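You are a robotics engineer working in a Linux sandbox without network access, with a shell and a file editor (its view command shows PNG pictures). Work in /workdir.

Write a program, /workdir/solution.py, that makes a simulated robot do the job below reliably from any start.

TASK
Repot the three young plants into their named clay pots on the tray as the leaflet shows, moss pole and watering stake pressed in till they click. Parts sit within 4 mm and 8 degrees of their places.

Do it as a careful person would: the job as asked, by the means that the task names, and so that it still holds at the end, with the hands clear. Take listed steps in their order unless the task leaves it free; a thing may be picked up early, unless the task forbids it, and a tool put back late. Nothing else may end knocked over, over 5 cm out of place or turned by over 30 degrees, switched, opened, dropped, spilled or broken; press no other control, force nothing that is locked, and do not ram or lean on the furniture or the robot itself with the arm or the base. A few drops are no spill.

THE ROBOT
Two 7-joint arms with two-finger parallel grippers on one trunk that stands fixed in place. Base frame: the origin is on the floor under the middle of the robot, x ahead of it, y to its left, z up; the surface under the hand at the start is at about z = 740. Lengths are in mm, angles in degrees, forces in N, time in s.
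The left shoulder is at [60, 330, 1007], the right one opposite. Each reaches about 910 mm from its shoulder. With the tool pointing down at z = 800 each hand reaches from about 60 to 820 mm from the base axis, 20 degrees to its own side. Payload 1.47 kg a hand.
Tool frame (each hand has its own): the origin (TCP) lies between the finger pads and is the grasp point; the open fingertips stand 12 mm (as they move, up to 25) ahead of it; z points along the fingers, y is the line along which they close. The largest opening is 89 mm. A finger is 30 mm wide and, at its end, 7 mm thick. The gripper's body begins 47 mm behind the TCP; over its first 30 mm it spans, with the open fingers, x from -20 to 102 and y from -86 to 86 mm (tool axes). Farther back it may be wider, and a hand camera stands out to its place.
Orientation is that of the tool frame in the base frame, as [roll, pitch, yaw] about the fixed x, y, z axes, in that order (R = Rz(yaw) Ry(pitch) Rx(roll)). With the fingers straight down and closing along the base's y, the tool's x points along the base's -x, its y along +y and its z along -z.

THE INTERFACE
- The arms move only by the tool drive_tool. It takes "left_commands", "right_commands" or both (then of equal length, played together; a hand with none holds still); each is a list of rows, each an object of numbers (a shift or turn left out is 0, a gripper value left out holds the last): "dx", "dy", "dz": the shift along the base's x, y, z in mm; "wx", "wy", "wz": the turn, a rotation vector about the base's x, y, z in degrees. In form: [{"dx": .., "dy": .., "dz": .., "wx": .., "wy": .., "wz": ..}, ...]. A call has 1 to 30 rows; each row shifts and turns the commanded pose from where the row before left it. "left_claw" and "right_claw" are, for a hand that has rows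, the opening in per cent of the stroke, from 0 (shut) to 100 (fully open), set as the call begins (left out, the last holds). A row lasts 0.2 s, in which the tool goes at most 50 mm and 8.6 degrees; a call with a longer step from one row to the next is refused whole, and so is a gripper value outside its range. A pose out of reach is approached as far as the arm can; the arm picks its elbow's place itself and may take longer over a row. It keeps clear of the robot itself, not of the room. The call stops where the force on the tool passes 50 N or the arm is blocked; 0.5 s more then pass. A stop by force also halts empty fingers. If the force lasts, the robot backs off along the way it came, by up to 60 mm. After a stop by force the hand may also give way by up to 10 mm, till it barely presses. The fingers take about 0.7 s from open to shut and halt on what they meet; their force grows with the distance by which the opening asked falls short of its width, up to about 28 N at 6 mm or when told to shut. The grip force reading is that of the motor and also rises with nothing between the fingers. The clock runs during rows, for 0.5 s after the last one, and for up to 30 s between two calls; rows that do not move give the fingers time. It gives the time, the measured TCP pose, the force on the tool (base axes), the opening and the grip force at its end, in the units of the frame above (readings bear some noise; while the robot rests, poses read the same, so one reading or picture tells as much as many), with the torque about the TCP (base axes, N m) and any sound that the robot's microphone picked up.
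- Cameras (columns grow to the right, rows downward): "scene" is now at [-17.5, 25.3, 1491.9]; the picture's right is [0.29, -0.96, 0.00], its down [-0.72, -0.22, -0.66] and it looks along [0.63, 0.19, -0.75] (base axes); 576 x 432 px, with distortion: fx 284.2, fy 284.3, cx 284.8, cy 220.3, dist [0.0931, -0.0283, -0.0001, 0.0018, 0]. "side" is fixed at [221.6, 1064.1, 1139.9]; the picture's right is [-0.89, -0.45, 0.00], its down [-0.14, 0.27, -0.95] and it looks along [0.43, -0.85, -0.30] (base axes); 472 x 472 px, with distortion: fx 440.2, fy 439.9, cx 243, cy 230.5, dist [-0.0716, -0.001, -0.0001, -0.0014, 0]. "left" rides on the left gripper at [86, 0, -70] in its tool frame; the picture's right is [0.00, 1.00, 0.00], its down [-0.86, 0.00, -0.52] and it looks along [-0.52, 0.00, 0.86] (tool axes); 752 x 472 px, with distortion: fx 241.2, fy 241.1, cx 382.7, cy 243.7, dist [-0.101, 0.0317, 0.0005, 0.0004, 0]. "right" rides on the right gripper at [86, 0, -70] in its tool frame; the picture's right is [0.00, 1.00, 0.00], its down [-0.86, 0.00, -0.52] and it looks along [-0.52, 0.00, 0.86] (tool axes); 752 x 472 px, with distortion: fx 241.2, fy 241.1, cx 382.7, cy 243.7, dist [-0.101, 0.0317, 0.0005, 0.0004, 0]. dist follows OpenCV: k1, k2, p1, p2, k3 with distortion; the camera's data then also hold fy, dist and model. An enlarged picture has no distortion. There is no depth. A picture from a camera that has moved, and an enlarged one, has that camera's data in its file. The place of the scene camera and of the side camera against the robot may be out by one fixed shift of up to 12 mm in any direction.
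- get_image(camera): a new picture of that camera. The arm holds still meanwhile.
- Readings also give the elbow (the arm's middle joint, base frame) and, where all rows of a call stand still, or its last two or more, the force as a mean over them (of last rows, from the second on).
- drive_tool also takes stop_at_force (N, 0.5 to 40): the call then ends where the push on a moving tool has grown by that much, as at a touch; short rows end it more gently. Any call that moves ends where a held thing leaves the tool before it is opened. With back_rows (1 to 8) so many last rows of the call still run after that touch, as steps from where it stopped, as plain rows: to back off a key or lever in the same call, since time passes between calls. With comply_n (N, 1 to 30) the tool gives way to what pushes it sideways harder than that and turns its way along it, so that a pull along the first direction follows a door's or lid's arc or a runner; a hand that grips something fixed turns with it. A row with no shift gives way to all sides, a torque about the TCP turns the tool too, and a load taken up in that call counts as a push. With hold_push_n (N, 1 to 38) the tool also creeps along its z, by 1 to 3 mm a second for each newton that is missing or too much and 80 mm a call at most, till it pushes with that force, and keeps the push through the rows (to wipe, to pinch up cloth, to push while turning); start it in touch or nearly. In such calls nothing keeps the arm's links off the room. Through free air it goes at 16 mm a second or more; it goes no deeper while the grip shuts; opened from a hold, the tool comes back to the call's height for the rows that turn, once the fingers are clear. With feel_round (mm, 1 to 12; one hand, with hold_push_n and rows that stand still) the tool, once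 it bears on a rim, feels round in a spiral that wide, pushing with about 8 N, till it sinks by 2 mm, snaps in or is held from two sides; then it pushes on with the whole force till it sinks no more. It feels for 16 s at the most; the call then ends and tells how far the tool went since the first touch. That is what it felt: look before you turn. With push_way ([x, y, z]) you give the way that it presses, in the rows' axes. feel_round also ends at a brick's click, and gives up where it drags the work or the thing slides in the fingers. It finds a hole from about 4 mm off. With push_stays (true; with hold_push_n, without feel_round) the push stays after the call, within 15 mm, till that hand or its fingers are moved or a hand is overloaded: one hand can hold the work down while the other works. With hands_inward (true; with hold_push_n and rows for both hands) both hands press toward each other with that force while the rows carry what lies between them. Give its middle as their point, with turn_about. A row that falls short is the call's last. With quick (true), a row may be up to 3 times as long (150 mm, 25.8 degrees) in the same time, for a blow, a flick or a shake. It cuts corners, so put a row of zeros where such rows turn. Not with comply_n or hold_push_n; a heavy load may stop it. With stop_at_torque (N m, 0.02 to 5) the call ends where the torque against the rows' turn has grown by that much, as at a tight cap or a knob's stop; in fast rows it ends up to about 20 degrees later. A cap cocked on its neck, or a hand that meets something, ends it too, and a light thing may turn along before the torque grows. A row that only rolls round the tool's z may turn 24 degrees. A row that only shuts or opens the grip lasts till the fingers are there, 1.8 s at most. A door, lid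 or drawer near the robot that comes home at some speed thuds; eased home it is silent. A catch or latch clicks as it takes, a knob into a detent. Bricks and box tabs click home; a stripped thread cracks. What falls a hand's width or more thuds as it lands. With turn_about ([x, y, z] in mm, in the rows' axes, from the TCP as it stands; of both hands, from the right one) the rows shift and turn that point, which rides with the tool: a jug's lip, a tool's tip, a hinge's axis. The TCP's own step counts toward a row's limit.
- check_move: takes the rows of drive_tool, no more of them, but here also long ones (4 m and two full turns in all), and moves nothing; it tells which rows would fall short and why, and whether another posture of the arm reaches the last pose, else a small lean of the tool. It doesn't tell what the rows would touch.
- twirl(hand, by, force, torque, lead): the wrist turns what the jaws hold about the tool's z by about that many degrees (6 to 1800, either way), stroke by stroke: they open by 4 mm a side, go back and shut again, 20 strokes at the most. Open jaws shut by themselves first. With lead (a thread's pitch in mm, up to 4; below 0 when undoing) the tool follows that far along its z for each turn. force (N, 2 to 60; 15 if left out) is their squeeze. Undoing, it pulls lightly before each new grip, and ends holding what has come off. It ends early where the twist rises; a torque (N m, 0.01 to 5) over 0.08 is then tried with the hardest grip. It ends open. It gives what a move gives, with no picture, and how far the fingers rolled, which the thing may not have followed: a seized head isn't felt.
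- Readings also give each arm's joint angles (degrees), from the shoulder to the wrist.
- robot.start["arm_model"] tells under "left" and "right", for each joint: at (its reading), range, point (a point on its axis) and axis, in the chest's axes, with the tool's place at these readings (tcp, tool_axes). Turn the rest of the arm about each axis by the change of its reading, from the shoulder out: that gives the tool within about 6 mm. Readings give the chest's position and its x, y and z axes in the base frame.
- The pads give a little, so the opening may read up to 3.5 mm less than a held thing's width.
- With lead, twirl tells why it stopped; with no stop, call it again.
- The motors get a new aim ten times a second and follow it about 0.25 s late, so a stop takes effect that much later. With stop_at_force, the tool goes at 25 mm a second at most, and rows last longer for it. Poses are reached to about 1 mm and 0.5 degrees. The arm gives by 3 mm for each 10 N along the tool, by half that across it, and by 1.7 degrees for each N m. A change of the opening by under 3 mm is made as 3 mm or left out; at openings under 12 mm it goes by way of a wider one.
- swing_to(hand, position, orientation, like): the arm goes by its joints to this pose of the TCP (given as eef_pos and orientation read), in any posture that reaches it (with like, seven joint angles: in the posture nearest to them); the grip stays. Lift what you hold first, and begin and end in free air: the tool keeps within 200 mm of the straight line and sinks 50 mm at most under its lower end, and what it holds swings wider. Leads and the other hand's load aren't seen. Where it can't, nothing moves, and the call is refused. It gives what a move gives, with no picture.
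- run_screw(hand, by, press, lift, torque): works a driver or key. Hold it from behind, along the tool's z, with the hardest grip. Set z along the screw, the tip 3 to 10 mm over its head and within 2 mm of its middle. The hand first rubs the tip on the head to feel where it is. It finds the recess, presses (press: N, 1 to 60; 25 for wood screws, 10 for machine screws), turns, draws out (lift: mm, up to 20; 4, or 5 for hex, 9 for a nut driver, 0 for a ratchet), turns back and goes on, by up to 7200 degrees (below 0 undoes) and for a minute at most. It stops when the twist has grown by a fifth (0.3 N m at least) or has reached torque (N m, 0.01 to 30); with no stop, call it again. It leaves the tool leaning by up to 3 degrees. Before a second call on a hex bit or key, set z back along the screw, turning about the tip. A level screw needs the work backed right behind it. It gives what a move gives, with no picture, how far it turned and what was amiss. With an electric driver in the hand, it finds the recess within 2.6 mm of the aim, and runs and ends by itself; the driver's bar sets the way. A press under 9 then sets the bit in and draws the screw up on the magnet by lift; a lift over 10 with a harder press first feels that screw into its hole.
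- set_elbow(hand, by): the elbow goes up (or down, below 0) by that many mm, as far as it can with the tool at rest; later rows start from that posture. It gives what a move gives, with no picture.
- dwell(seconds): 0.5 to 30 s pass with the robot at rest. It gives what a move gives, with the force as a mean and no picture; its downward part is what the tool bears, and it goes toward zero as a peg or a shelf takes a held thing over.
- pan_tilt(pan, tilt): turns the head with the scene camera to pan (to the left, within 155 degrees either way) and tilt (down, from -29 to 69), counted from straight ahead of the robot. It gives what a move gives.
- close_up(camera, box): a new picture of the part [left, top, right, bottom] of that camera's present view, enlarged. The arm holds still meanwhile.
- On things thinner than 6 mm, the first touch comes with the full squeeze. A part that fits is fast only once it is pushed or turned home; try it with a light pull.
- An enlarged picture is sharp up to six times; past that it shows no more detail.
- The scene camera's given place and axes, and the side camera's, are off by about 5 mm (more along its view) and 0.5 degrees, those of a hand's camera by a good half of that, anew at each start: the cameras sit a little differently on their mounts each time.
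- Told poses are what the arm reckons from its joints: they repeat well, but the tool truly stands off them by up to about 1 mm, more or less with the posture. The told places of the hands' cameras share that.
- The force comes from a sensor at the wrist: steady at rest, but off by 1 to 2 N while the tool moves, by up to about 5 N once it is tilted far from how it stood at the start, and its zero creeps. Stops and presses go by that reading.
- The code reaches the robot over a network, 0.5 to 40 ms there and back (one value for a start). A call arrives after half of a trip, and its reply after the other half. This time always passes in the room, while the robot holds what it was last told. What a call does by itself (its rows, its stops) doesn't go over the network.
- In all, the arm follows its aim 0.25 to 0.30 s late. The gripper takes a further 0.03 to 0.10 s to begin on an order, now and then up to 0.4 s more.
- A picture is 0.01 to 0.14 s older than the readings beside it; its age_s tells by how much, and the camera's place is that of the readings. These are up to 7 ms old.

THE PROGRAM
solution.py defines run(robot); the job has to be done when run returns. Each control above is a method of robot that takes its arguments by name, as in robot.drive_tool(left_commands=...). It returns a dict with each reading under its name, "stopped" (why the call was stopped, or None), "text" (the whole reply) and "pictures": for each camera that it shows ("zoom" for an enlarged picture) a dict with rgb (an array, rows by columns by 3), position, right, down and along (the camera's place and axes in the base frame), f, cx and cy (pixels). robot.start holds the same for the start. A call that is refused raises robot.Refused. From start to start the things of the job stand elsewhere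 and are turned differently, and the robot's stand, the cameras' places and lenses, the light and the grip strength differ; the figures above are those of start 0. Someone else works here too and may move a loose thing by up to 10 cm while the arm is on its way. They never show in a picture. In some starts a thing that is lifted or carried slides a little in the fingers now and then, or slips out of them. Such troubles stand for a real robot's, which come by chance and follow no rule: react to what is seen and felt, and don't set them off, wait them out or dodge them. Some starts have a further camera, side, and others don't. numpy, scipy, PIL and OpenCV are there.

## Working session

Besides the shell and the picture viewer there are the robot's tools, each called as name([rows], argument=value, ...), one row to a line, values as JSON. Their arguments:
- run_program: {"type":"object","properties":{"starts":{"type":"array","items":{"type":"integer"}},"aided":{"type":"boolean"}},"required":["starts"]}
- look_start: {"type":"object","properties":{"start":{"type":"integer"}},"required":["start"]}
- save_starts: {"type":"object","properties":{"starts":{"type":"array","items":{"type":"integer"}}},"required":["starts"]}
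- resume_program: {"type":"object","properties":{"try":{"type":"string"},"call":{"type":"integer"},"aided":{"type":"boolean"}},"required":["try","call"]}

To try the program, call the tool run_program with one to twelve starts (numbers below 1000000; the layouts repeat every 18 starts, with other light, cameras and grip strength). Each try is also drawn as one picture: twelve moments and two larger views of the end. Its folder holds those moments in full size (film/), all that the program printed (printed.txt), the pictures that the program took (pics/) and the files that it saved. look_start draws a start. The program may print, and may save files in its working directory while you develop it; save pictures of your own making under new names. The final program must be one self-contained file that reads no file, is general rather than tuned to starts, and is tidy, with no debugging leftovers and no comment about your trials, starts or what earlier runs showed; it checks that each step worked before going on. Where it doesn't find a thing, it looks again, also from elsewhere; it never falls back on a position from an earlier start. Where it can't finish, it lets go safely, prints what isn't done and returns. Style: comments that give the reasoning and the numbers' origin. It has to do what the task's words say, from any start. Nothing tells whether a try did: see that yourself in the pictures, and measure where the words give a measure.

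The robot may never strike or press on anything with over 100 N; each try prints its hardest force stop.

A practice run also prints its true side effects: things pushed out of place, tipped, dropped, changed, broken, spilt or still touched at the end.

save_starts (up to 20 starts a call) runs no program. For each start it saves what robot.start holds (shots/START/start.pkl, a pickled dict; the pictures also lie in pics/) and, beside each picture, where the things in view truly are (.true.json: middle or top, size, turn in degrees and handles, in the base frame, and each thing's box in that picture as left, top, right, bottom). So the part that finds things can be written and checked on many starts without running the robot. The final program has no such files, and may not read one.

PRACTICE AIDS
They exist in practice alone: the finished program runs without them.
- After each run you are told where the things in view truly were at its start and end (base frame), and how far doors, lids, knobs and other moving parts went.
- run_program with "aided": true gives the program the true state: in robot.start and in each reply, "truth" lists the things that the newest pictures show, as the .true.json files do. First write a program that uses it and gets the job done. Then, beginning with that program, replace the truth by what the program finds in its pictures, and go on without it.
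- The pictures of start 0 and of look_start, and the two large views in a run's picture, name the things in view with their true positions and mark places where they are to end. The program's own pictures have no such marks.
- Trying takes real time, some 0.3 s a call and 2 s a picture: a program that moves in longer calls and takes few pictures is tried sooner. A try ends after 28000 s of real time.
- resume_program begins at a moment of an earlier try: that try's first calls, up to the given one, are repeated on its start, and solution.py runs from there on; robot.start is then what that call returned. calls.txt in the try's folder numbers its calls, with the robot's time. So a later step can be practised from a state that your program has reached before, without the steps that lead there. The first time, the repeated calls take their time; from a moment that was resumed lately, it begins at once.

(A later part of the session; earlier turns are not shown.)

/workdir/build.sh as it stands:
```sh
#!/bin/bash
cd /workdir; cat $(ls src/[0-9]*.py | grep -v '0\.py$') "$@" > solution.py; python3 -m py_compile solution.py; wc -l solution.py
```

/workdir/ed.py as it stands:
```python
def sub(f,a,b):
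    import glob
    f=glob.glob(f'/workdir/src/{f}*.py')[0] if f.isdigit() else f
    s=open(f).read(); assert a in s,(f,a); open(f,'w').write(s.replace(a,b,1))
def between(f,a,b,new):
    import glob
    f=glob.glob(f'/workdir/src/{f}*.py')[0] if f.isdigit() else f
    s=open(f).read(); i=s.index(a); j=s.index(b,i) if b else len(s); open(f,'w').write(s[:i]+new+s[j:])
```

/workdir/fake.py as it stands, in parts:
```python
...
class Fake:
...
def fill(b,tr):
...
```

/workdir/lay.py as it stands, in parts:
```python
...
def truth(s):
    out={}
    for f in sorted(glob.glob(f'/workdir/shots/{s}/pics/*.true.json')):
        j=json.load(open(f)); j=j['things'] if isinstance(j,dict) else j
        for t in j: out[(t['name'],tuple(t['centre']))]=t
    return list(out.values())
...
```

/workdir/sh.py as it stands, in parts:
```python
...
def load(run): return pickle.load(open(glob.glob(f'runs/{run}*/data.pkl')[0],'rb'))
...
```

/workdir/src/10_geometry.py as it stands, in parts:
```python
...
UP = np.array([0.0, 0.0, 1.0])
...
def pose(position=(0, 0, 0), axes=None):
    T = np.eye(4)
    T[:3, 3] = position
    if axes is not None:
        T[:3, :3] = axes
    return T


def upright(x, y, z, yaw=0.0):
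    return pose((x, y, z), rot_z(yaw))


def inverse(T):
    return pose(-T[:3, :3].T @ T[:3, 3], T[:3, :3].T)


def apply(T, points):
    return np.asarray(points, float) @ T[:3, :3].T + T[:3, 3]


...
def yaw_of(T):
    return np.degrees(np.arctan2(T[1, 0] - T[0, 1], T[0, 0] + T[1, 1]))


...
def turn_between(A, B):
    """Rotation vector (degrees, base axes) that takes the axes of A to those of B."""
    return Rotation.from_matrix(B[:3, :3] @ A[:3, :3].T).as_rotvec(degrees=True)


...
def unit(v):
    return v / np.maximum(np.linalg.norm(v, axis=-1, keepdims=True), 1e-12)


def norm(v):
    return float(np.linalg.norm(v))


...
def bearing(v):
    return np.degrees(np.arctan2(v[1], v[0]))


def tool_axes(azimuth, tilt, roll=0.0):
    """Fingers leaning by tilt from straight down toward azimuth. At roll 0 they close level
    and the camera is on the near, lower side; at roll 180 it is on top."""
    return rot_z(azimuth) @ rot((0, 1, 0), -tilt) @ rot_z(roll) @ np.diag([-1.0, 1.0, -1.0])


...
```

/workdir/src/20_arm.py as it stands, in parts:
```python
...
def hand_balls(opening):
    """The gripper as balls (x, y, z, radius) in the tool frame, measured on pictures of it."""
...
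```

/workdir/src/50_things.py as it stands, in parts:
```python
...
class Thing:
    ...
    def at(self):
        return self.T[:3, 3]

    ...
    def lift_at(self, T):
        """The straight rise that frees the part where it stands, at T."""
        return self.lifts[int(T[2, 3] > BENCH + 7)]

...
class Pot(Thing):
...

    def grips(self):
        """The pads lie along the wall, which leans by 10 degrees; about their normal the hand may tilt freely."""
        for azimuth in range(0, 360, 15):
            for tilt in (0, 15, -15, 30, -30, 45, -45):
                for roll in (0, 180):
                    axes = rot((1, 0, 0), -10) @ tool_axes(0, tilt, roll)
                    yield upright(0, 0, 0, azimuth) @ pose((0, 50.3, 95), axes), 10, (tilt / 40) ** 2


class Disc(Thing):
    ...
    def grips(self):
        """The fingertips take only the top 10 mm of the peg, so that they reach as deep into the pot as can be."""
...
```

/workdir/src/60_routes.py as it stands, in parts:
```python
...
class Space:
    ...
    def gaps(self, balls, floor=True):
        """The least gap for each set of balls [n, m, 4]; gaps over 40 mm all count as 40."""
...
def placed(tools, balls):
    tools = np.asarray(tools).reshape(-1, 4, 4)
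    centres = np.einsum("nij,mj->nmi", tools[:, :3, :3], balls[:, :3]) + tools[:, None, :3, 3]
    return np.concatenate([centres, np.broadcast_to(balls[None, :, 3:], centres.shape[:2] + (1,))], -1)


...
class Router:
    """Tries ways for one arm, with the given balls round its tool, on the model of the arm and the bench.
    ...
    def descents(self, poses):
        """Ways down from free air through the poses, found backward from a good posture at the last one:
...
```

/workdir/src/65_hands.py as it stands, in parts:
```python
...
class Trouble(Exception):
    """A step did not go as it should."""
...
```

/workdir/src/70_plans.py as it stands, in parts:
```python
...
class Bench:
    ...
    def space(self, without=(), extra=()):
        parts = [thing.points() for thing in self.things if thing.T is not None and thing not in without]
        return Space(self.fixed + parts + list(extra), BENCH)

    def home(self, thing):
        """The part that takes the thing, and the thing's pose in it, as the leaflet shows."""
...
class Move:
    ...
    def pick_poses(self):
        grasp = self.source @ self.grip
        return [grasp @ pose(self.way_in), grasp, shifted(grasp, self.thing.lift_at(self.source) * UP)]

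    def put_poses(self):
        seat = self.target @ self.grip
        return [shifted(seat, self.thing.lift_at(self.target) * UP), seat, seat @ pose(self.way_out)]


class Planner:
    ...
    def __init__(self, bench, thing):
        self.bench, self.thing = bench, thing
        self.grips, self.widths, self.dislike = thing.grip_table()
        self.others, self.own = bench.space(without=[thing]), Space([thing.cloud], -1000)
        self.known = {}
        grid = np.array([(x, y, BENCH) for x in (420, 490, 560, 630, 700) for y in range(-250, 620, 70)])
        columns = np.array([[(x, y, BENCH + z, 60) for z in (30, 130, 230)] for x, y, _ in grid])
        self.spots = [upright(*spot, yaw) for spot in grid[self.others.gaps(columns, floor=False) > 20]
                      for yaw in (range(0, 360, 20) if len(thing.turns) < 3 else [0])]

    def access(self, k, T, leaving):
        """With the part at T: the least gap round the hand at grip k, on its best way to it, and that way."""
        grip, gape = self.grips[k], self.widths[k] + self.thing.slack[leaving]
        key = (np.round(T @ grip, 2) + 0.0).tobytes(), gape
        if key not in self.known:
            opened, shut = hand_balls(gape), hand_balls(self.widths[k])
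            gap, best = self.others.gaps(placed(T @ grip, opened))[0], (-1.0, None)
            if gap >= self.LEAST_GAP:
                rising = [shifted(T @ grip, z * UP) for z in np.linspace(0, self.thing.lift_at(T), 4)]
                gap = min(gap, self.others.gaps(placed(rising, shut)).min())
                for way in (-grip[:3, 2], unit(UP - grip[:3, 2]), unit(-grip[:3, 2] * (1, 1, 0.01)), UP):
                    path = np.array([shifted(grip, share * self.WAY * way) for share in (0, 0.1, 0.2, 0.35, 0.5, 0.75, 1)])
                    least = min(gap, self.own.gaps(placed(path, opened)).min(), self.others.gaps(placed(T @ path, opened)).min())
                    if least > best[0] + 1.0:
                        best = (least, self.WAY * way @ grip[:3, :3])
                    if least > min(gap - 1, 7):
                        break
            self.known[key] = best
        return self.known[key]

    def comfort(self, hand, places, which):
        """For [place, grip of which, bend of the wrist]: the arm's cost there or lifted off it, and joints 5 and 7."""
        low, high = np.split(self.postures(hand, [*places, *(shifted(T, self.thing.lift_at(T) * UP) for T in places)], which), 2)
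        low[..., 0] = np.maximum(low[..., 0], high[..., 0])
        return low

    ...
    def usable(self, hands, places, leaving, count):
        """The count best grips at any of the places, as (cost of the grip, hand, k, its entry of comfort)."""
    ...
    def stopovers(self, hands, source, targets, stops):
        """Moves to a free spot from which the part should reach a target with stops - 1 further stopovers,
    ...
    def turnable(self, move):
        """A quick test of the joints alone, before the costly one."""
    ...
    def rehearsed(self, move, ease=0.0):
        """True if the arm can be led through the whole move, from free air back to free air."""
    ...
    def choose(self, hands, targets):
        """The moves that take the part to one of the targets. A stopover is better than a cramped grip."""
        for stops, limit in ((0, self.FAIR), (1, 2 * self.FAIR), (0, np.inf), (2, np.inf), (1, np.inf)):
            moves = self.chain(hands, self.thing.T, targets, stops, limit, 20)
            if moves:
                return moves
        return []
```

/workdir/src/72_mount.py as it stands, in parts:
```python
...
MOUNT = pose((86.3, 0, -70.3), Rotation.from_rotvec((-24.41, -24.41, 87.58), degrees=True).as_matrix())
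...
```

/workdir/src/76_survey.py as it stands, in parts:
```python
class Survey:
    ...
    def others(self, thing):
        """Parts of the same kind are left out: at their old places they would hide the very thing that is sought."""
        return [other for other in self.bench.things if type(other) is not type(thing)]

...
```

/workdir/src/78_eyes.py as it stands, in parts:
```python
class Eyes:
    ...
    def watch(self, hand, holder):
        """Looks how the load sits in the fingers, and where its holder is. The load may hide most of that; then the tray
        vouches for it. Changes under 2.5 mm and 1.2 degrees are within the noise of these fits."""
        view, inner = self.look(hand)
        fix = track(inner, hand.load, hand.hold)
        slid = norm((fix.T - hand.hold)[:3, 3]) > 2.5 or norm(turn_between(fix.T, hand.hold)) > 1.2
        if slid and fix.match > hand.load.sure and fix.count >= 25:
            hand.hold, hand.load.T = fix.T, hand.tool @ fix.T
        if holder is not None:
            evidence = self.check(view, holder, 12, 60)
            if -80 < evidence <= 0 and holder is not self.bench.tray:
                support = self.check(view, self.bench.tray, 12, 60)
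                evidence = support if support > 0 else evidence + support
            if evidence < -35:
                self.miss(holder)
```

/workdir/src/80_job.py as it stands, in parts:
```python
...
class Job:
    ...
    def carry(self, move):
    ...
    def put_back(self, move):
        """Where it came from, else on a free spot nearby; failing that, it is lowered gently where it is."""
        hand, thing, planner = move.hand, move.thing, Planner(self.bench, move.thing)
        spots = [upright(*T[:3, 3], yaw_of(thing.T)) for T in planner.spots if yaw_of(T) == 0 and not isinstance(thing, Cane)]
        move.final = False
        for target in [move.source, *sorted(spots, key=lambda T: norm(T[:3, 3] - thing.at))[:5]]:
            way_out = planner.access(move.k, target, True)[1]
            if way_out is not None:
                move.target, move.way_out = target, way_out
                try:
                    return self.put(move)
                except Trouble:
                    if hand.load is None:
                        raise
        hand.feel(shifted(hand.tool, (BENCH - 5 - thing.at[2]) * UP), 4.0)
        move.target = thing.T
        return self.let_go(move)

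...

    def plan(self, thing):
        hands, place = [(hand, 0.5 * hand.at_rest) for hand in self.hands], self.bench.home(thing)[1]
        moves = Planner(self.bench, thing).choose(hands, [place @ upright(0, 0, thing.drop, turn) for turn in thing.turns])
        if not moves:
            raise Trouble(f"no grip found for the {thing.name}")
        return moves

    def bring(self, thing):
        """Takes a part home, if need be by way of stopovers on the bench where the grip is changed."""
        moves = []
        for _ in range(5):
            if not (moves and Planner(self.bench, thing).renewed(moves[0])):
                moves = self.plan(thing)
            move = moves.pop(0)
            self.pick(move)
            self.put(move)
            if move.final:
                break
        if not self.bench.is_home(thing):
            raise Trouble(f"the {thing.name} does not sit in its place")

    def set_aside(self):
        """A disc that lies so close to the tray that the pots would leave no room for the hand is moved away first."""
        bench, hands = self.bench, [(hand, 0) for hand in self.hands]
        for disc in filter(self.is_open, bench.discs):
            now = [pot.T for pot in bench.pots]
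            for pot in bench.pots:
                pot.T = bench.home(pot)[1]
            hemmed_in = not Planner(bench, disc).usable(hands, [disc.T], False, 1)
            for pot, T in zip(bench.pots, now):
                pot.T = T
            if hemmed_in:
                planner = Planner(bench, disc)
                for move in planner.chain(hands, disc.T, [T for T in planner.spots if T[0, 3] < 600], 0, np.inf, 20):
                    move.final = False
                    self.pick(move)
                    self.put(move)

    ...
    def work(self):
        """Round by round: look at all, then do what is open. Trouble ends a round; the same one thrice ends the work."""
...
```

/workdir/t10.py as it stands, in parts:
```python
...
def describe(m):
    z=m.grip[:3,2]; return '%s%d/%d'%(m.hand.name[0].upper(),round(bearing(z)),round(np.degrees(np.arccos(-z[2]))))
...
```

```bash
cd /workdir && cat src/10_geometry.py src/20_arm.py | cut -c1-200
```

```text
from collections import namedtuple
from functools import lru_cache, partial
from itertools import islice, permutations

import cv2
import numpy as np
from scipy import ndimage
from scipy.optimize import least_squares
from scipy.spatial import cKDTree
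from scipy.spatial.transform import Rotation

UP = np.array([0.0, 0.0, 1.0])


# ---------------------------------------------------------------- poses (4 x 4, mm)

def rot(axis, degrees):
    return Rotation.from_rotvec(np.radians(degrees) * np.asarray(axis, float)).as_matrix()


def rot_z(degrees):
    c, s = np.cos(np.radians(degrees)), np.sin(np.radians(degrees))
    return np.array([[c, -s, 0], [s, c, 0], [0, 0, 1.0]])


def pose(position=(0, 0, 0), axes=None):
    T = np.eye(4)
    T[:3, 3] = position
    if axes is not None:
        T[:3, :3] = axes
    return T


def upright(x, y, z, yaw=0.0):
    return pose((x, y, z), rot_z(yaw))


def inverse(T):
    return pose(-T[:3, :3].T @ T[:3, 3], T[:3, :3].T)


def apply(T, points):
    return np.asarray(points, float) @ T[:3, :3].T + T[:3, 3]


def shifted(T, by):
    return pose(T[:3, 3] + by, T[:3, :3])


def yaw_of(T):
    return np.degrees(np.arctan2(T[1, 0] - T[0, 1], T[0, 0] + T[1, 1]))


def lean_of(T):
    return np.degrees(np.arccos(np.clip(T[2, 2], -1, 1)))


def turn_between(A, B):
    """Rotation vector (degrees, base axes) that takes the axes of A to those of B."""
    return Rotation.from_matrix(B[:3, :3] @ A[:3, :3].T).as_rotvec(degrees=True)


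def wrap(angle, period=360.0):
    return (angle + period / 2) % period - period / 2


def unit(v):
    return v / np.maximum(np.linalg.norm(v, axis=-1, keepdims=True), 1e-12)


def norm(v):
    return float(np.linalg.norm(v))


def heading(degrees):
    return np.array([np.cos(np.radians(degrees)), np.sin(np.radians(degrees)), 0.0])


def bearing(v):
    return np.degrees(np.arctan2(v[1], v[0]))


def tool_axes(azimuth, tilt, roll=0.0):
    """Fingers leaning by tilt from straight down toward azimuth. At roll 0 they close level
    and the camera is on the near, lower side; at roll 180 it is on top."""
    return rot_z(azimuth) @ rot((0, 1, 0), -tilt) @ rot_z(roll) @ np.diag([-1.0, 1.0, -1.0])


def ring(radius, z=0.0, count=48, centre=(0, 0)):
    a = np.arange(count) * 2 * np.pi / count
    return np.c_[centre[0] + radius * np.cos(a), centre[1] + radius * np.sin(a), np.full(count, float(z))]


# ---------------------------------------------------------------- arm kinematics

class Kinematics:
    """Closed-form inverse kinematics from robot.start["arm_model"]. With all readings at zero the
    arm stands straight up, its joints alternately along z and y, so five lengths describe it."""

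    def __init__(self, model, chest):
        turn, shift = np.eye(3), np.zeros(3)
        points, axes = [], []
        for point, axis, reading in zip(np.array(model["point"]), unit(np.array(model["axis"])), model["at"]):
            points.append(turn @ point + shift)
            axes.append(turn @ axis)
            back = rot(axis, -reading)
            shift, turn = shift + turn @ (point - back @ point), turn @ back
        tcp = turn @ model["tcp"] + shift
        self.sign = np.round(np.sum(axes, axis=1))
        self.shoulder = points[0] + chest
        self.upper, self.fore, self.hand = ((b - a) * (1, 0, 1) for a, b in
                                            ((points[0], points[3]), (points[3], points[5]), (points[5], tcp)))
        self.flange = np.round(turn @ np.array(model["tool_axes"]).T)
        self.limits = np.array(model["range"], float)
        self.stretch = norm(self.upper) + norm(self.fore)

    def room(self, wrists):
        """How far the wrist is from the nearer of the two columns."""
        return np.hypot(wrists[..., 0] - self.shoulder[0], np.abs(wrists[..., 1]) - abs(self.shoulder[1]))

    def allows(self, wrists, room=240.0):
        """Within about 200 mm of a column the robot dodges by swinging its elbow, which may bring it down on the bench."""
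        return (np.linalg.norm(wrists - self.shoulder, axis=-1) < self.stretch - 2.5) & (self.room(wrists) > room)

    def solve(self, tools, step=4.0):
        """All postures for n tool poses, with the last joint sampled every step degrees.
        Gives joint angles, elbows, wrists and forearm axes [n, m, .] and a cost [n, m], inf if unusable."""
        tools = np.asarray(tools).reshape(-1, 4, 4)
        last = np.radians(np.arange(-168.0, 168.1, step))
        c, s = np.cos(last)[None, :, None], np.sin(last)[None, :, None]
        plain = tools[:, :3, :3] @ self.flange.T
        x7, y7, z6 = (plain[:, None, :, k] for k in range(3))
        x6, y6 = c * x7 - s * y7, s * x7 + c * y7
        wrist = tools[:, None, :3, 3] - self.hand[0] * x6 - self.hand[2] * z6
        span = np.linalg.norm(wrist - self.shoulder, axis=-1)
        line = (wrist - self.shoulder) / span[..., None]
        a, b = norm(self.upper), norm(self.fore)
        bend = np.arccos(np.clip((span ** 2 - a * a - b * b) / (2 * a * b), -1, 1))
        upper_angle, fore_angle = (np.arctan2(v[0], v[2]) for v in (self.upper, self.fore))
        q4 = bend + upper_angle - fore_angle
        # Angles in the plane of the arm, from the upper arm's axis: the line to the wrist, then the forearm's axis.
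        line_angle = upper_angle + np.arctan2(b * np.sin(bend), a + b * np.cos(bend))
        cone = q4 - line_angle
        # The forearm's axis lies on a cone round that line and has to be square to joint 6: two swivels do that.
        along = np.sum(y6 * line, axis=-1)
        e1 = unit(y6 - along[..., None] * line)
        e2 = np.cross(line, e1)
        swivel = -along / np.maximum(np.tan(cone) * np.sqrt(np.maximum(1 - along ** 2, 0)), 1e-9)
        usable = (np.abs(swivel) <= 1) & self.allows(wrist) & (cone < np.pi / 2)
        swivel = np.clip(swivel, -1, 1)[..., None]
        results = []
        for branch in (1, -1):
            inward = swivel * e1 + branch * np.sqrt(1 - swivel ** 2) * e2
            y3 = np.cross(line, inward)
            cl, sl = np.cos(line_angle)[..., None], np.sin(line_angle)[..., None]
            z3, x3 = cl * line - sl * inward, sl * line + cl * inward
            z5 = np.cos(cone)[..., None] * line + np.sin(cone)[..., None] * inward
            x5, x4 = np.cross(y6, z5), np.cross(y3, z5)
            q5 = np.arctan2(np.sum(x5 * y3, -1), np.sum(x5 * x4, -1))
            q6 = np.arctan2(np.sum(z6 * x5, -1), np.sum(z6 * z5, -1))
            for lean in (1, -1):
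                q1 = np.arctan2(lean * z3[..., 1], lean * z3[..., 0])
                q2 = lean * np.arccos(np.clip(z3[..., 2], -1, 1))
                q3 = np.arctan2(lean * y3[..., 2], -lean * x3[..., 2])
                q = np.degrees(np.stack([q1, q2, q3, q4, q5, q6, last + 0 * q1], -1)) * self.sign
                elbow = self.shoulder + self.upper[0] * x3 + self.upper[2] * z3
                margin = np.minimum(q - self.limits[:, 0], self.limits[:, 1] - q).min(-1)
                # Elbow up (its plane near upright), joints off their stops, and some reach in hand.
                level = unit(np.cross(UP, line))
                swung = np.degrees(np.arccos(np.clip(np.sum(y3 * level, -1), -1, 1)))
                spare = self.stretch - span
                cost = ((swung / 40) ** 2 + (np.maximum(35 - margin, 0) / 15) ** 2
                        + (np.maximum(45 - spare, 0) / 22) ** 2 + (np.maximum(340 - self.room(wrist), 0) / 50) ** 2
                        + (q[..., 0] / 200) ** 2)
                good = usable & (margin > 8) & (spare > 4) & (swung < 85)
                results.append((q, elbow, wrist, z5, np.where(good, cost, np.inf)))
        return [np.concatenate(part, axis=1) for part in zip(*results)]

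    def best(self, tools, step=4.0):
        """For each tool pose the most comfortable posture with the wrist bent down, and with it bent up (rows can't
        get from one to the other): angles, elbow, wrist, forearm axis and cost, each [n, 2, .]."""
        parts = self.solve(tools, step)
        costs = np.where(parts[0][:, None, :, 5] * np.array([[1], [-1]]) > 0, parts[-1][:, None], np.inf)
        return [part[np.arange(len(costs))[:, None], costs.argmin(-1)] for part in parts[:-1]] + [costs.min(-1)]

    def postures(self, tool):
        """Those of the two postures for a pose that exist, the better first."""
        q, *_, cost = (part[0] for part in self.best(tool))
        return [q[k] for k in np.argsort(cost) if np.isfinite(cost[k])]

    def chain(self, q):
        """Tool pose, and a point on each joint's axis and its direction, for the joint angles q."""
        turn, axes = np.eye(3), []
        for k, angle in enumerate(np.radians(q) * self.sign):
            c, s = np.cos(angle), np.sin(angle)
            axes.append(turn[:, 1 if k % 2 else 2])
            turn = turn @ (np.array([[c, 0, s], [0, 1, 0], [-s, 0, c]]) if k % 2 else
                           np.array([[c, -s, 0], [s, c, 0], [0, 0, 1]]))
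            if k == 2:
                elbow = self.shoulder + turn @ self.upper
            elif k == 3:
                wrist = elbow + turn @ self.fore
            elif k == 5:
                tcp = wrist + turn @ self.hand
        points = np.array([self.shoulder] * 3 + [elbow, wrist, wrist, tcp])
        return pose(tcp, turn @ self.flange), points, np.array(axes)

    def follow(self, q, tools):
        """Leads the arm from the angles q through closely spaced poses by least joint motion, keeping off the
        stops, as the robot does. Gives angles, elbows, wrists and forearm axes, or None if it can't follow."""
        q, trail = np.array(q, float), []
        for target in tools:
            before = q
            for _ in range(8):
                T, points, axes = self.chain(q)
                skew = target[:3, :3] @ T[:3, :3].T
                error = np.r_[(target[:3, 3] - T[:3, 3]) / 300, (skew - skew.T)[(2, 0, 1), (1, 2, 0)] / 2]
                if norm(error) < 0.002:
                    break
                lever = (T[:3, 3] - points) / 300
                swept = axes[:, (1, 2, 0)] * lever[:, (2, 0, 1)] - axes[:, (2, 0, 1)] * lever[:, (1, 2, 0)]
                slope = np.c_[swept, axes].T * self.sign
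                solver = slope.T @ np.linalg.inv(slope @ slope.T + 1e-4 * np.eye(6))
                away = 0.15 * (np.maximum(self.limits[:, 0] + 20 - q, 0) - np.maximum(q + 20 - self.limits[:, 1], 0))
                q = q + np.degrees(solver @ error) + away - solver @ (slope @ away)
            else:
                return None
            if np.abs(q - before).max() > 30 or np.any(q < self.limits[:, 0] - 1) or np.any(q > self.limits[:, 1] + 1):
                return None
            trail.append((q, points[3], points[4], axes[4]))
        return [np.array(part) for part in zip(*trail)]


# ---------------------------------------------------------------- the hand's shape

def tip_reach(opening):
    """How far the fingertips stand ahead of the TCP: the linkage swings them from 24.5 (shut) to 12 (open)."""
    return 24.5 - 12.5 * (max(opening - 12.0, 0.0) / 76.8) ** 2


@lru_cache(maxsize=None)
def hand_balls(opening):
    """The gripper as balls (x, y, z, radius) in the tool frame, measured on pictures of it."""
    half, tip = opening / 2, tip_reach(opening)

    def block(xs, ys, zs, radius):
        return [(x, y, z, radius) for x in xs for y in ys for z in zs]

    def rod(start, end, radius, count):
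        return [(*point, radius) for point in np.linspace(start, end, count)]

    share = np.clip((opening - 10) / 79, 0, 1)
    knuckle, corner = (half + 12, tip - 47), (51.5 + 28.5 * share ** 0.8, -45.5 - 25.5 * share)
    bend = (half + 27, tip - 63)
    side = (block(np.linspace(-11.5, 11.5, 5), [half + 3.5], tip - np.linspace(3.5, 38, 7), 3.5)
            + block((-4, 4), [half + 10], tip - np.linspace(14, 38, 5), 4)
            + [ball for x in (-7, 7) for ball in rod((x, *knuckle), (x, 10 + 0.55 * half, -50), 8, 4)]
            + rod((0, *knuckle), (0, *bend), 7.5, 3) + rod((0, *bend), (0, *corner), 7, 4)
            + rod((0, *corner), (0, 48, corner[1] - 14), 7, 4)
            + block((-14, 15), (0, 14, 28, 41), [-57], 10) + block([0], (0, 14, 27), [-73], 26)
            + block((-16, 17), [39], (-75, -95, -115), 13) + block([0], (0, 21), [-103], 32)
            + block([0], (0, 14), [-135], 38) + block((-47, -38), [8], (-95, -113), 13)
            + block((83, 99), [7], (-78, -90), 12) + rod((40, 0, -124), (80, 0, -96), 8, 5)
            + rod((0, 0, -165), (0, 0, -250), 42, 4) + [(0, 46, -171, 12)])
    side = np.array(side)
    return np.vstack([side, side[side[:, 1] > 0] * (1, -1, 1, 1)])


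def arm_balls(tools, elbows, wrists, forearms):
    """Wrist and forearm as balls [n, m, 4]. The forearm leaves the wrist along its axis, then bends to the elbow."""
    neck = tools[:, :3, 3] - 235 * tools[:, :3, 2]
    bend = wrists - 150 * forearms
    parts = [(a + share * (b - a), radius) for a, b, radius, shares in
             ((neck, wrists, 52, (0.5, 1)), (wrists, bend, 55, (0.33, 0.67, 1)), (bend, elbows, 62, (0.25, 0.5, 0.75, 1)))
             for share in shares]
    return np.stack([np.c_[centre, np.full(len(centre), radius)] for centre, radius in parts], 1)
```

```bash
cd /workdir && cp -r src src_old4 && cat > e3.py <<'EOF'
from ed import *
between('70','    def access(self, k, T, leaving):','    def comfort(', '''    def sweep(self, space, tool, shift, balls):
        """The least gap along a straight move: roughly first, then, as leaves are thin, every 5 mm."""
        for spacing in (24, 5):
            tools = np.tile(tool, (int(norm(shift) / spacing) + 2, 1, 1))
            tools[:, :3, 3] += np.linspace(np.zeros(3), shift, len(tools))
            gap = space.gaps(placed(tools, balls)).min()
            if not self.LEAST_GAP <= gap < 18:
                break
        return gap

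    def access(self, k, T, leaving):
        """With the part at T: the least gap round the hand at grip k, on its best way to it, and that way."""
        grip, gape = self.grips[k], self.widths[k] + self.thing.slack[leaving]
        key = (np.round(T @ grip, 2) + 0.0).tobytes(), gape
        if key not in self.known:
            opened, shut = hand_balls(gape), hand_balls(self.widths[k])
            gap, best = self.others.gaps(placed(T @ grip, opened))[0], (-1.0, None)
            if gap >= self.LEAST_GAP:
                gap = min(gap, self.sweep(self.others, T @ grip, self.thing.lift_at(T) * UP, shut))
            if gap >= self.LEAST_GAP:
                for way in self.WAY * unit(np.array([-grip[:3, 2], UP - grip[:3, 2], -grip[:3, 2] * (1, 1, 0.01), UP])):
                    least = min(gap, self.sweep(self.own, grip, way, opened), self.sweep(self.others, T @ grip, T[:3, :3] @ way, opened))
                    if least > best[0] + 1.0:
                        best = (least, way @ grip[:3, :3])
                    if least > min(gap - 1, 7):
                        break
            self.known[key] = best
        return self.known[key]

''')
sub('70','''for spot in grid[self.others.gaps(columns, floor=False) > 20]
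                      for yaw in (range(0, 360, 20) if len(thing.turns) < 3 else [0])]''','''for spot in grid[self.others.gaps(columns, floor=False) > 20]
                      for yaw in (range(0, 360, 20) if len(thing.turns) < 3 else [0]) if not isinstance(thing, Cane)]''')
sub('70','''        grid = np.array(''','''        # Free spots on the bench, for all but a cane, which can't stand by itself.
        grid = np.array(''')
sub('80',"if yaw_of(T) == 0 and not isinstance(thing, Cane)]","if yaw_of(T) == 0]")
sub('78','''vouches for it. Changes under 2.5 mm and 1.2 degrees are within the noise of these fits."""''','''vouches for it. Changes under 3 degrees and 2.5 mm, or 4.6 for a plant, are within the noise of these fits."""''')
sub('78',"slid = norm((fix.T - hand.hold)[:3, 3]) > 2.5 or norm(turn_between(fix.T, hand.hold)) > 1.2","slid = norm((fix.T - hand.hold)[:3, 3]) > 2.5 + 0.7 * hand.load.swivel or norm(turn_between(fix.T, hand.hold)) > 3")
sub('50','''    def grips(self):
        for azimuth in range(0, 360, 15):
            for tilt in (0, 15, 30, 45, 60, 75):
                for roll in (0, 180):
                    tool = pose((0, 0, self.length - 14), tool_axes(azimuth, tilt, roll)) @ pose((0, 0, -5))
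                    yield tool, round(2 * self.radius), (tilt / 60) ** 2''','''    def grips(self):
        """From right over the cane the camera wouldn't see the socket."""
        for azimuth in range(0, 360, 15):
            for tilt in (0, 15, 30, 45, 60, 75):
                for roll in (0, 180):
                    tool = pose((0, 0, self.length - 14), tool_axes(azimuth, tilt, roll)) @ pose((0, 0, -5))
                    yield tool, round(2 * self.radius), (tilt / 60) ** 2 + 1.5 * (norm((tool @ MOUNT)[:2, 3]) < 45)''')
sub('80','''    def plan(self, thing):
        hands, place = [(hand, 0.5 * hand.at_rest) for hand in self.hands], self.bench.home(thing)[1]
        moves = Planner(self.bench, thing).choose(hands, [place @ upright(0, 0, thing.drop, turn) for turn in thing.turns])
        if not moves:
            raise Trouble(f"no grip found for the {thing.name}")
        return moves
''','''    def plan(self, thing):
        hands, place = [(hand, 0.5 * hand.at_rest) for hand in self.hands], self.bench.home(thing)[1]
        return Planner(self.bench, thing).choose(hands, [place @ upright(0, 0, thing.drop, turn) for turn in thing.turns])
''')
sub('80','''                moves = self.plan(thing)
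            move = moves.pop(0)''','''                moves = self.plan(thing)
            if not moves:
                raise Trouble(f"no grip found for the {thing.name}")
            move = moves.pop(0)''')
sub('80',"hemmed_in = not Planner(bench, disc).usable(hands, [disc.T], False, 1)","hemmed_in = not self.plan(disc)")
EOF
python3 e3.py && ./build.sh && cat dev.py | head -20 && (nohup python3 t10.py 1 6 14 10 15 16 0 2 3 > o10a.txt 2>&1 &) ; (nohup python3 t10.py 4 5 7 8 9 11 12 13 17 > o10b.txt 2>&1 &); sleep 420; cut -c1-330 o10a.txt o10b.txt
```

```text
2012 solution.py
import glob,json,pickle,os,sys,time
for _f in sorted(glob.glob('/workdir/src/[0-9]*.py')):
    if not _f.endswith('0.py'): exec(compile(open(_f).read(),_f,'exec'))
np.set_printoptions(precision=2,suppress=True,linewidth=170)
def loadpic(f):
    c=json.load(open(f[:-4]+'.json')); c['rgb']=cv2.imread(f)[...,::-1]; return c
def start(s): return pickle.load(open(f'/workdir/shots/{s}/start.pkl','rb'))
def toolof(r,h): return pose(r[h+'_eef_pos'],Rotation.from_euler('xyz',r[h+'_orientation'],degrees=True).as_matrix())
def save(f,rgb): cv2.imwrite(f,np.clip(rgb,0,255).astype('u1')[...,::-1])
start 1  terr L75/10 ;  crea L-60/10 ;  slat R165/10 ;  drai L0/8 ;  drai L0/16 ;  drai R180/16 ;  elep L-81/60 ;  mone R-90/40 STOP;  mone L45/75 ;  mons R-40/60 STOP;  mons L2/84 ;  moss L30/45 ;  wate R75/30 ;All three plants are repotted.
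   cpu 55 t 478
start 6  terr L-165/10 ;  crea L-150/10 ;  slat L-150/10 ;  drai L0/0 ;  drai L30/8 ;Looking again, as no grip found for the drain disc for the slate pot.
Looking again, as no grip found for the drain disc for the slate pot.
Looking again, as no grip found for the drain disc for the slate pot.
Not in place: drain disc for the slate pot, elephant ear, money tree, monstera, moss pole, watering stake.
   cpu 30 t 198
start 14  terr L-60/10 ;  crea L30/10 ;  slat L-150/10 ;  drai L0/8 ;  drai L0/8 ;  drai L-30/16 ;  elep L-81/60 ;  mone R-60/40 STOP;  mone L45/75 ;Looking again, as no grip found for the monstera.
  mons R45/85 STOP;  mons L-90/45 STOP;  mons L45/85 ;  moss L45/45 ;  wate L45/15 ;All three plants are repotted.
   cpu 78 t 473
start 10  terr L105/10 ;  crea L30/10 ;  slat L135/10 ;  drai L0/0 ;  drai L180/8 ;  drai L0/16 ;  elep L-21/72 STOP;  elep L-81/30 ;  mone R15/75 STOP;  mone L45/75 ;  mons R45/75 STOP;  mons L-90/45 STOP;  mons L45/85 ;  moss L45/45 ;  wate L45/15 ;All three plants are repotted.
   cpu 63 t 502
start 15  terr L135/10 ;  crea L-30/10 ;  slat L-45/10 ;  drai L0/8 ;  drai L180/8 ;  drai L120/8 ;  elep L-2/77 STOP;  elep L-81/30 ;  mone L0/75 STOP;  mone L45/75 ;  mons R45/75 STOP;  mons L45/85 ;  moss L45/45 ;  wate L75/15 ;All three plants are repotted.
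   cpu 68 t 454
start 16  terr L0/10 ;  crea L30/10 ;  slat L-105/10 ;  drai L-150/8 ;  drai L150/8 ;  drai R-120/16 ;  elep L-81/30 ;  mone L0/60 ;  mons R45/75 STOP;  mons L45/75 STOP;  mons L45/85 ;  moss L30/45 ;  wate R90/30 ;All three plants are repotted.
   cpu 89 t 463
start 4  terr L-90/10 ;  crea L-168/18 ;  slat R135/10 ;  drai L0/8 ;  drai L-120/8 ;  drai L0/16 ;  elep L-81/60 ;  mone L-90/40 STOP;  mone L45/75 ;  mons R45/85 STOP;  mons L-40/60 STOP;  mons L45/85 ;  moss L30/45 ;  wate L45/15 ;All three plants are repotted.
   cpu 81 t 462
start 5  terr L0/10 ;  crea L135/10 ;  slat L-60/10 ;  drai L0/0 ;  drai L-150/16 ;  drai L0/8 ;  elep L-81/30 ;  mone L0/75 STOP;  mone L45/75 ;  mons R45/75 STOP;  mons L-90/45 STOP;  mons L45/85 ;  moss L165/45 ;  wate L45/15 ;All three plants are repotted.
   cpu 66 t 458
start 7  terr L-165/10 ;  crea L105/10 ;  slat R-30/10 ;  drai L180/8 ;  drai L0/16 ;  drai R150/16 ;  elep L-81/30 ;  mone R-60/40 STOP;  mone L105/85 ;  mons R45/75 STOP;  mons L-90/45 STOP;  mons L45/85 ;  moss L30/45 ;  wate R60/30 ;All three plants are repotted.
   cpu 81 t 504
start 8  terr L-30/10 ;  crea L30/10 ;  slat L30/10 ;  drai L0/8 ;  drai L-150/8 ;  drai L60/16 ;  elep L-21/72 STOP;  elep L-81/30 ;  mone L0/60 ;  mons R45/75 STOP;  mons L45/85 ;  moss L90/45 ;  wate L45/15 ;All three plants are repotted.
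   cpu 47 t 428
start 9  terr L165/10 ;  crea L135/10 ;  slat L-75/10 ;  drai L180/8 ;  drai L120/8 ;  drai L-90/16 ;  elep L-81/30 ;  mone L-30/60 STOP;  mone L45/75 ;  mons R45/75 STOP;  mons L45/85 ;  moss L15/45 ;  wate L30/15 ;All three plants are repotted.
   cpu 56 t 429
start 11  terr L-165/10 ;  crea L105/10 ;  slat L-105/10 ;  drai L180/8 ;  drai L150/16 ;  drai R0/16 ;  elep L-21/72 STOP;  elep L-81/60 ;  mone L0/60 ;  mons R45/75 STOP;  mons L45/85 ;  moss L15/45 ;  wate R60/30 ;All three plants are repotted.
   cpu 51 t 464
```

```bash
cd /workdir && cat > t43.py <<'EOF'
from t10 import *
import t10
t10.N=6
f=Fake(6); j=Job(f); b=j.bench; fill(b,truth(6))
for t in b.things: print(t.name,t.at.round(),round(yaw_of(t.T)))
d=b.discs[2]; hands=[(h,0) for h in j.hands]
P=Planner(b,d)
print([(round(c,1),h.name,k) for c,h,k,_ in P.usable(hands,[d.T],False,10)])
for pot in b.pots: pot.T=b.home(pot)[1]
P=Planner(b,d)
print([(round(c,1),h.name,k) for c,h,k,_ in P.usable(hands,[d.T],False,10)])
print(len(j.plan(d)))
EOF
python3 t43.py 2>&1 | cut -c1-250; cut -c1-330 o10a.txt o10b.txt | tail -22 | grep -A1 -E 'start (0|2|3|12|13|17) '
```

```text
tray [708. 133. 740.] -90
nursery pack [ 567. -177.  740.] 6
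cane block [556. -36. 740.] -9
terracotta pot [708. 437. 740.] 170
cream pot [439. 461. 740.] 96
slate pot [523. 264. 740.] 46
drain disc for the terracotta pot [557.  98. 740.] 175
drain disc for the cream pot [379.  15. 740.] -104
drain disc for the slate pot [860. -30. 740.] 93
monstera [ 681. -163.  748.] 6
money tree [ 567. -177.  748.] 6
elephant ear [ 452. -188.  748.] 6
moss pole [586. -40. 746.] -99
watering stake [527. -31. 746.] -99
leaflet [813. 283. 740.] -90
[(np.float64(5.6), 'left', np.int64(123)), (np.float64(7.1), 'left', np.int64(125))]
[]
0
```

look_start(start=6)

```text
t: 0.0
left_eef_pos: [443.2, 134.7, 1060.7]
left_orientation: [180.0, 0.0, -179.9]
left_contact_force: [0.0, 0.0, 0.0]
left_ft_torque: [0.0, 0.0, 0.0]
left_opening: 88.9
left_grasp_force: 0.1
left_joint angles: [57.5, -10.9, -27.6, 111.8, -5.2, 78.0, -148.5]
left_elbow: [74.9, 351.1, 1303.9]
right_eef_pos: [419.7, -195.5, 1081.4]
right_orientation: [-180.0, 0.1, 180.0]
right_contact_force: [0.0, 0.0, 0.0]
right_ft_torque: [0.0, 0.0, 0.0]
right_opening: 88.9
right_grasp_force: 0.2
right_joint angles: [81.2, -29.9, -46.3, 115.8, -21.2, 86.1, -139.5]
right_elbow: [80.2, -449.0, 1278.9]
chest position: [-0.1, -0.0, 1007.0]
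chest axes: [[1.0, 0.0004, 0.0], [-0.0004, 1.0, 0.0], [0.0, 0.0, 1.0]]
head pan, tilt: [11.6, 51.5]
pictures: runs/026_start6/pics/000_scene.png, runs/026_start6/pics/000_right.png, runs/026_start6/pics/000_left.png, runs/026_start6/pics/000_side.png
```

View /workdir/runs/026_start6/pics/000_scene.png

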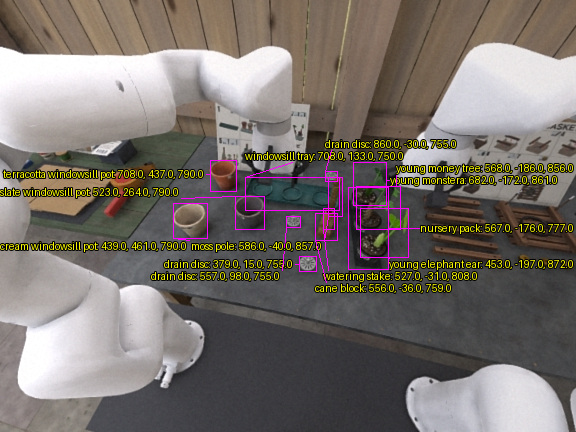

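```bash
cd /workdir && cat > t43.py <<'EOF'
from t10 import *
import t10
t10.N=6
f=Fake(6); j=Job(f); b=j.bench; fill(b,truth(6))
d=b.discs[2]; hands=[(h,0) for h in j.hands]
P=Planner(b,d)
for h in j.hands:
    tab=P.comfort(h,[d.T],np.arange(len(P.grips)))[0]
    tools=d.T@P.grips
    c=h.kinematics.best(tools,12.)[-1].min(1)
    for k in np.flatnonzero(np.isfinite(c)):
        z=(d.T@P.grips[k])[:3,2]
        print(h.name,k,'az',round(bearing(z)),'tilt',round(np.degrees(np.arccos(-z[2]))),'top' if P.grips[k][2,0]>0 else 'low',round(c[k],1),tab[k,:,0].round(1),round(P.access(k,d.T,False)[0],1))
ms=P.moves(hands,d.T,[T for T in P.spots if T[0,3]<600],20)
print(len(ms))
for c,m in ms[:6]:
    print(round(c,1),m.k,m.target[:2,3],P.turnable(m),P.rehearsed(m),P.rehearsed(m,0.5),m.descent is not None)
EOF
python3 t43.py 2>&1 | cut -c1-250;  cut -c1-330 o10a.txt o10b.txt | grep -A1 -E 'start (0|2|3|12|13|17) '
```

```text
left 122 az -27 tilt 55 low 3.2 [3.2 inf] -1.0
left 123 az -27 tilt 55 top 2.4 [2.6 2.4] 4.7
left 124 az -27 tilt 65 low 3.4 [inf 3.4] -1.0
left 125 az -27 tilt 65 top 3.0 [inf  3.] 4.6
right 134 az 3 tilt 40 low 2.7 [inf inf] 5.7
right 135 az 3 tilt 40 top 2.7 [inf inf] 5.7
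right 136 az 3 tilt 55 low 1.3 [inf inf] -1.0
right 137 az 3 tilt 55 top 1.3 [inf inf] 3.3
right 138 az 3 tilt 65 low 1.7 [inf inf] -1.0
right 139 az 3 tilt 65 top 1.7 [inf inf] -1.0
right 148 az 33 tilt 40 low 2.5 [inf inf] 5.7
right 149 az 33 tilt 40 top 2.2 [inf inf] 5.7
right 150 az 33 tilt 55 low 0.9 [inf inf] -1.0
right 151 az 33 tilt 55 top 0.8 [inf inf] -1.0
right 152 az 33 tilt 65 low 1.6 [inf inf] -1.0
right 153 az 33 tilt 65 top 1.5 [inf inf] -1.0
0
start 0  terr L0/10 ;  crea L30/10 ;  slat L135/10 ;  drai L0/8 ;  drai L30/8 ;  drai L0/8 ;  elep L-81/30 ;  mone R15/75 STOP;  mone L45/75 ;  mons R45/75 STOP;  mons L-90/45 STOP;  mons L45/85 ;  moss L120/45 ;  wate L105/15 ;All three plants are repotted.
   cpu 58 t 473
start 2  terr L0/10 ;  crea L30/10 ;  slat L123/18 ;  drai L0/0 ;  drai L0/8 ;  drai L180/8 ;  elep L-81/30 ;  mone R-15/60 STOP;  mone L45/75 ;  mons R45/85 STOP;  mons L-90/45 STOP;  mons L45/85 ;  moss L45/45 ;  wate L60/15 ;All three plants are repotted.
   cpu 53 t 464
start 3  terr L60/10 ;  crea L90/10 ;  slat R165/10 ;  drai L0/8 ;  drai L90/16 ;  drai R120/16 ;  elep L-21/72 STOP;  elep L-81/60 ;  mone R45/75 STOP;  mone L45/75 ;  mons R45/85 STOP;  mons L45/85 ;  moss L45/45 ;  wate R75/30 ;All three plants are repotted.
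   cpu 56 t 513
--
start 12  terr L0/10 ;  crea L-30/10 ;  slat L90/10 ;  drai L0/0 ;  drai L30/8 ;  drai L-30/16 ;  elep L-81/30 ;  mone R0/75 STOP;  mone L45/75 ;  mons R45/75 STOP;  mons L45/75 STOP;  mons L2/84 ;  moss L45/45 ;  wate L75/15 ;All three plants are repotted.
   cpu 78 t 470
start 13  terr L-60/10 ;  crea L-135/10 ;  slat L105/10 ;  drai L180/8 ;  drai L180/8 ;  drai L90/16 ;  elep L-21/72 STOP;  elep L-81/60 ;  mone R0/75 STOP;  mone L45/75 ;  mons R45/75 STOP;  mons L45/85 ;  moss L30/45 ;  wate L60/15 ;All three plants are repotted.
   cpu 54 t 472
```

```bash
cd /workdir && python3 - <<'EOF'
from ed import *
sub('70',"for yaw in (range(0, 360, 20) if len(thing.turns) < 3 else [0]) if","for yaw in range(0, 360, 30 if thing.round else 20) if")
EOF
python3 t10.py 6 2>&1 | cut -c1-400; cat > t44.py <<'EOF'
from t10 import *
import t10,pickle
N=t10.N=int(sys.argv[1])
# stop just before the monstera is planned
class Halt(Exception): pass
_plan=Job.plan
def plan(s,thing):
    if thing is s.bench.plants[0]: raise Halt
    return _plan(s,thing)
Job.plan=plan
f=Fake(N); j=Job(f)
try: j.work()
except Halt: pass
print()
b=j.bench; m=b.plants[0]; hands=[(h,0) for h in j.hands]
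P=Planner(b,m); home=b.home(m)[1]
print('at',m.at,yaw_of(m.T),'home',home[:3,3],yaw_of(home))
for T,leaving in((m.T,False),(home,True)):
  for h in j.hands:
    tab=P.comfort(h,[T],np.arange(len(P.grips)))[0]
    print(h.name,[(k,tab[k,:,0].min().round(1).item(),round(float(P.access(k,T,leaving)[0]),1)) for k in range(len(P.grips))])
for stops in(0,1,2):
    t0=time.process_time()
    ms=list(islice(P.stopovers(hands,m.T,[home],stops) if stops else P.moves(hands,m.T,[home],20),20))
    print(stops,[(round(float(c),1),describe(x),x.target[:2,3].astype(int).tolist(),round(yaw_of(x.target)),P.rehearsed(x)) for c,x in ms],round(time.process_time()-t0))
EOF
python3 t44.py 14 2>&1 | cut -c1-1200
```

```text
start 6  drai L-120/55 STOP;  terr L-165/10 ;  crea L-150/10 ;  slat L-150/10 ;  drai L0/0 ;  drai L30/8 ;  drai L-90/16 ;  elep L-81/60 ;  mone L-60/40 STOP;  mone L45/75 ;  mons R45/75 STOP;  mons L45/85 ;  moss L45/45 ;  wate L75/15 ;All three plants are repotted.
   cpu 61 t 471
  terr L-60/10 ;  crea L30/10 ;  slat L-150/10 ;  drai L0/8 ;  drai L0/8 ;  drai L-30/16 ;  elep L-81/60 ;  mone R-60/40 STOP;  mone L45/75 ;
at [772.85 -81.35 748.  ] 20.0 home [741.42 361.67 757.  ] -94.0
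left [(0, inf, -1.0), (1, inf, -1.0), (2, inf, 8.1), (3, inf, -1.0), (4, 0.2, 7.7), (5, inf, 5.2), (6, inf, -1.0)]
right [(0, inf, -1.0), (1, inf, -1.0), (2, 0.1, 8.1), (3, inf, -1.0), (4, 0.5, 7.7), (5, 1.0, 5.2), (6, inf, -1.0)]
left [(0, inf, 3.0), (1, 1.5, -1.0), (2, 1.0, 3.8), (3, 0.4, -1.0), (4, inf, -1.0), (5, 0.5, -1.0), (6, inf, -1.0)]
right [(0, inf, 3.0), (1, inf, -1.0), (2, inf, 3.8), (3, inf, -1.0), (4, inf, -1.0), (5, inf, -1.0), (6, inf, -1.0)]
0 [] 0
1 [(14.7, 'L-40/60', [420, 380], 160, False), (18.0, 'L-40/60', [560, 450], 0, False), (18.2, 'L-40/60', [560, 520], 0, False), (18.5, 'L-40/60', [560, 310], -20, False), (18.6, 'L-40/60', [560, 170], -40, False), (20.3, 'L-40/60', [490, 590], 20, False), (21.5, 'L-40/60', [560, 380], -20, False), (21.9, 'L-40/60', [560, 240], -40, False), (23.1, 'R-40/60', [420, -40], 160, False), (23.1, 'R-40/60', [420, -40], 180, False), (23.3, 'L-40/60', [490, 240], -20, False), (24.1, 'L-40/60', [560, 450], -20, False), (24.8, 'L-40/60', [630, 520], 20, False), (25.3, 'L-40/60', [560, 170], -60, False), (26.1, 'L-40/60', [560, 520], 40, False), (26.6, 'R-40/60', [420, -110], -160, False), (26.8, 'L-40/60', [560, 590], 40, False), (26.9, 'R-40/60', [420, -40], -160, False), (27.0, 'L-40/60', [560, 170], 0, False), (27.3, 'L-40/60', [560, 450], 40, False)] 4
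2 [(8.1, 'L-40/60', [560, 240], 100, False), (8.2, 'L-40/60', [560, 450], 120, False), (8.2, 'L-40/60', [560, 380], 100, False), (8.3, 'L-40/60', [560, 240], 80, False), (8.4, 'L-40/60', [490, 310], 100, False), (8.5, 'L-40/60', [490, 380], 120, False), (8.6, 'L-40/60', [490, 240], 100, False), (8.6, 'L-40/60', [560, 520], 120, False), (8.7, 'R-40/60', [420, -40], 100, False), (8.7, 'L-40/60', [420, 310], 120, False), (8.8, 'R45/85', [420, -110], 80, True), (8.9, 'R-40/60', [420, -110], 100, False), (8.9, 'L-40/60', [420, -40], 80, False), (9.0, 'L-40/60', [490, 170], 100, False), (9.0, 'L-40/60', [560, 240], 60, False), (9.0, 'R45/85', [420, -180], 80, True), (9.0, 'L-40/60', [490, 240], 80, False), (9.1, 'L-40/60', [560, 170], 60, False), (9.1, 'L-40/60', [560, 380], 80, False), (9.1, 'L-40/60', [490, 170], 80, False)] 2
```

```bash
cd /workdir && cat >> t44.py <<'EOF'
for c,x in ms[:10]:
    pick=x.pick_poses(); kin=x.hand.kinematics
    before=Router(kin,b.space([m],[apply(x.source,m.cloud)]),hand_balls(x.gape),0)
    D=list(before.descents(pick))
    load = placed(inverse(x.grip), m.balls)[0]
    loaded = Router(kin, P.others, np.vstack([hand_balls(x.width), load]), 0)
    put=x.put_poses()
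    print(describe(x),'turn',P.turnable(x),'desc',len(D),'carry',[loaded.carry(d[2],pick[2],put[0],put[1:])[1] is not None for d in D],'gap up',P.others.gaps(placed(pick[2],loaded.balls)),P.others.gaps(placed(pick[1],loaded.balls)))
EOF
python3 t44.py 14 2>&1 | tail -10| cut -c1-300
```

```text
L-40/60 turn True desc 0 carry [] gap up [38.13] [1.25]
L-40/60 turn True desc 0 carry [] gap up [38.13] [1.25]
L-40/60 turn True desc 0 carry [] gap up [38.13] [1.25]
L-40/60 turn True desc 0 carry [] gap up [38.13] [1.25]
L-40/60 turn True desc 0 carry [] gap up [38.13] [1.25]
L-40/60 turn True desc 0 carry [] gap up [38.13] [1.25]
L-40/60 turn True desc 0 carry [] gap up [38.13] [1.25]
L-40/60 turn True desc 0 carry [] gap up [38.13] [1.25]
R-40/60 turn False desc 1 carry [False] gap up [38.13] [1.25]
L-40/60 turn True desc 0 carry [] gap up [38.13] [1.25]
```

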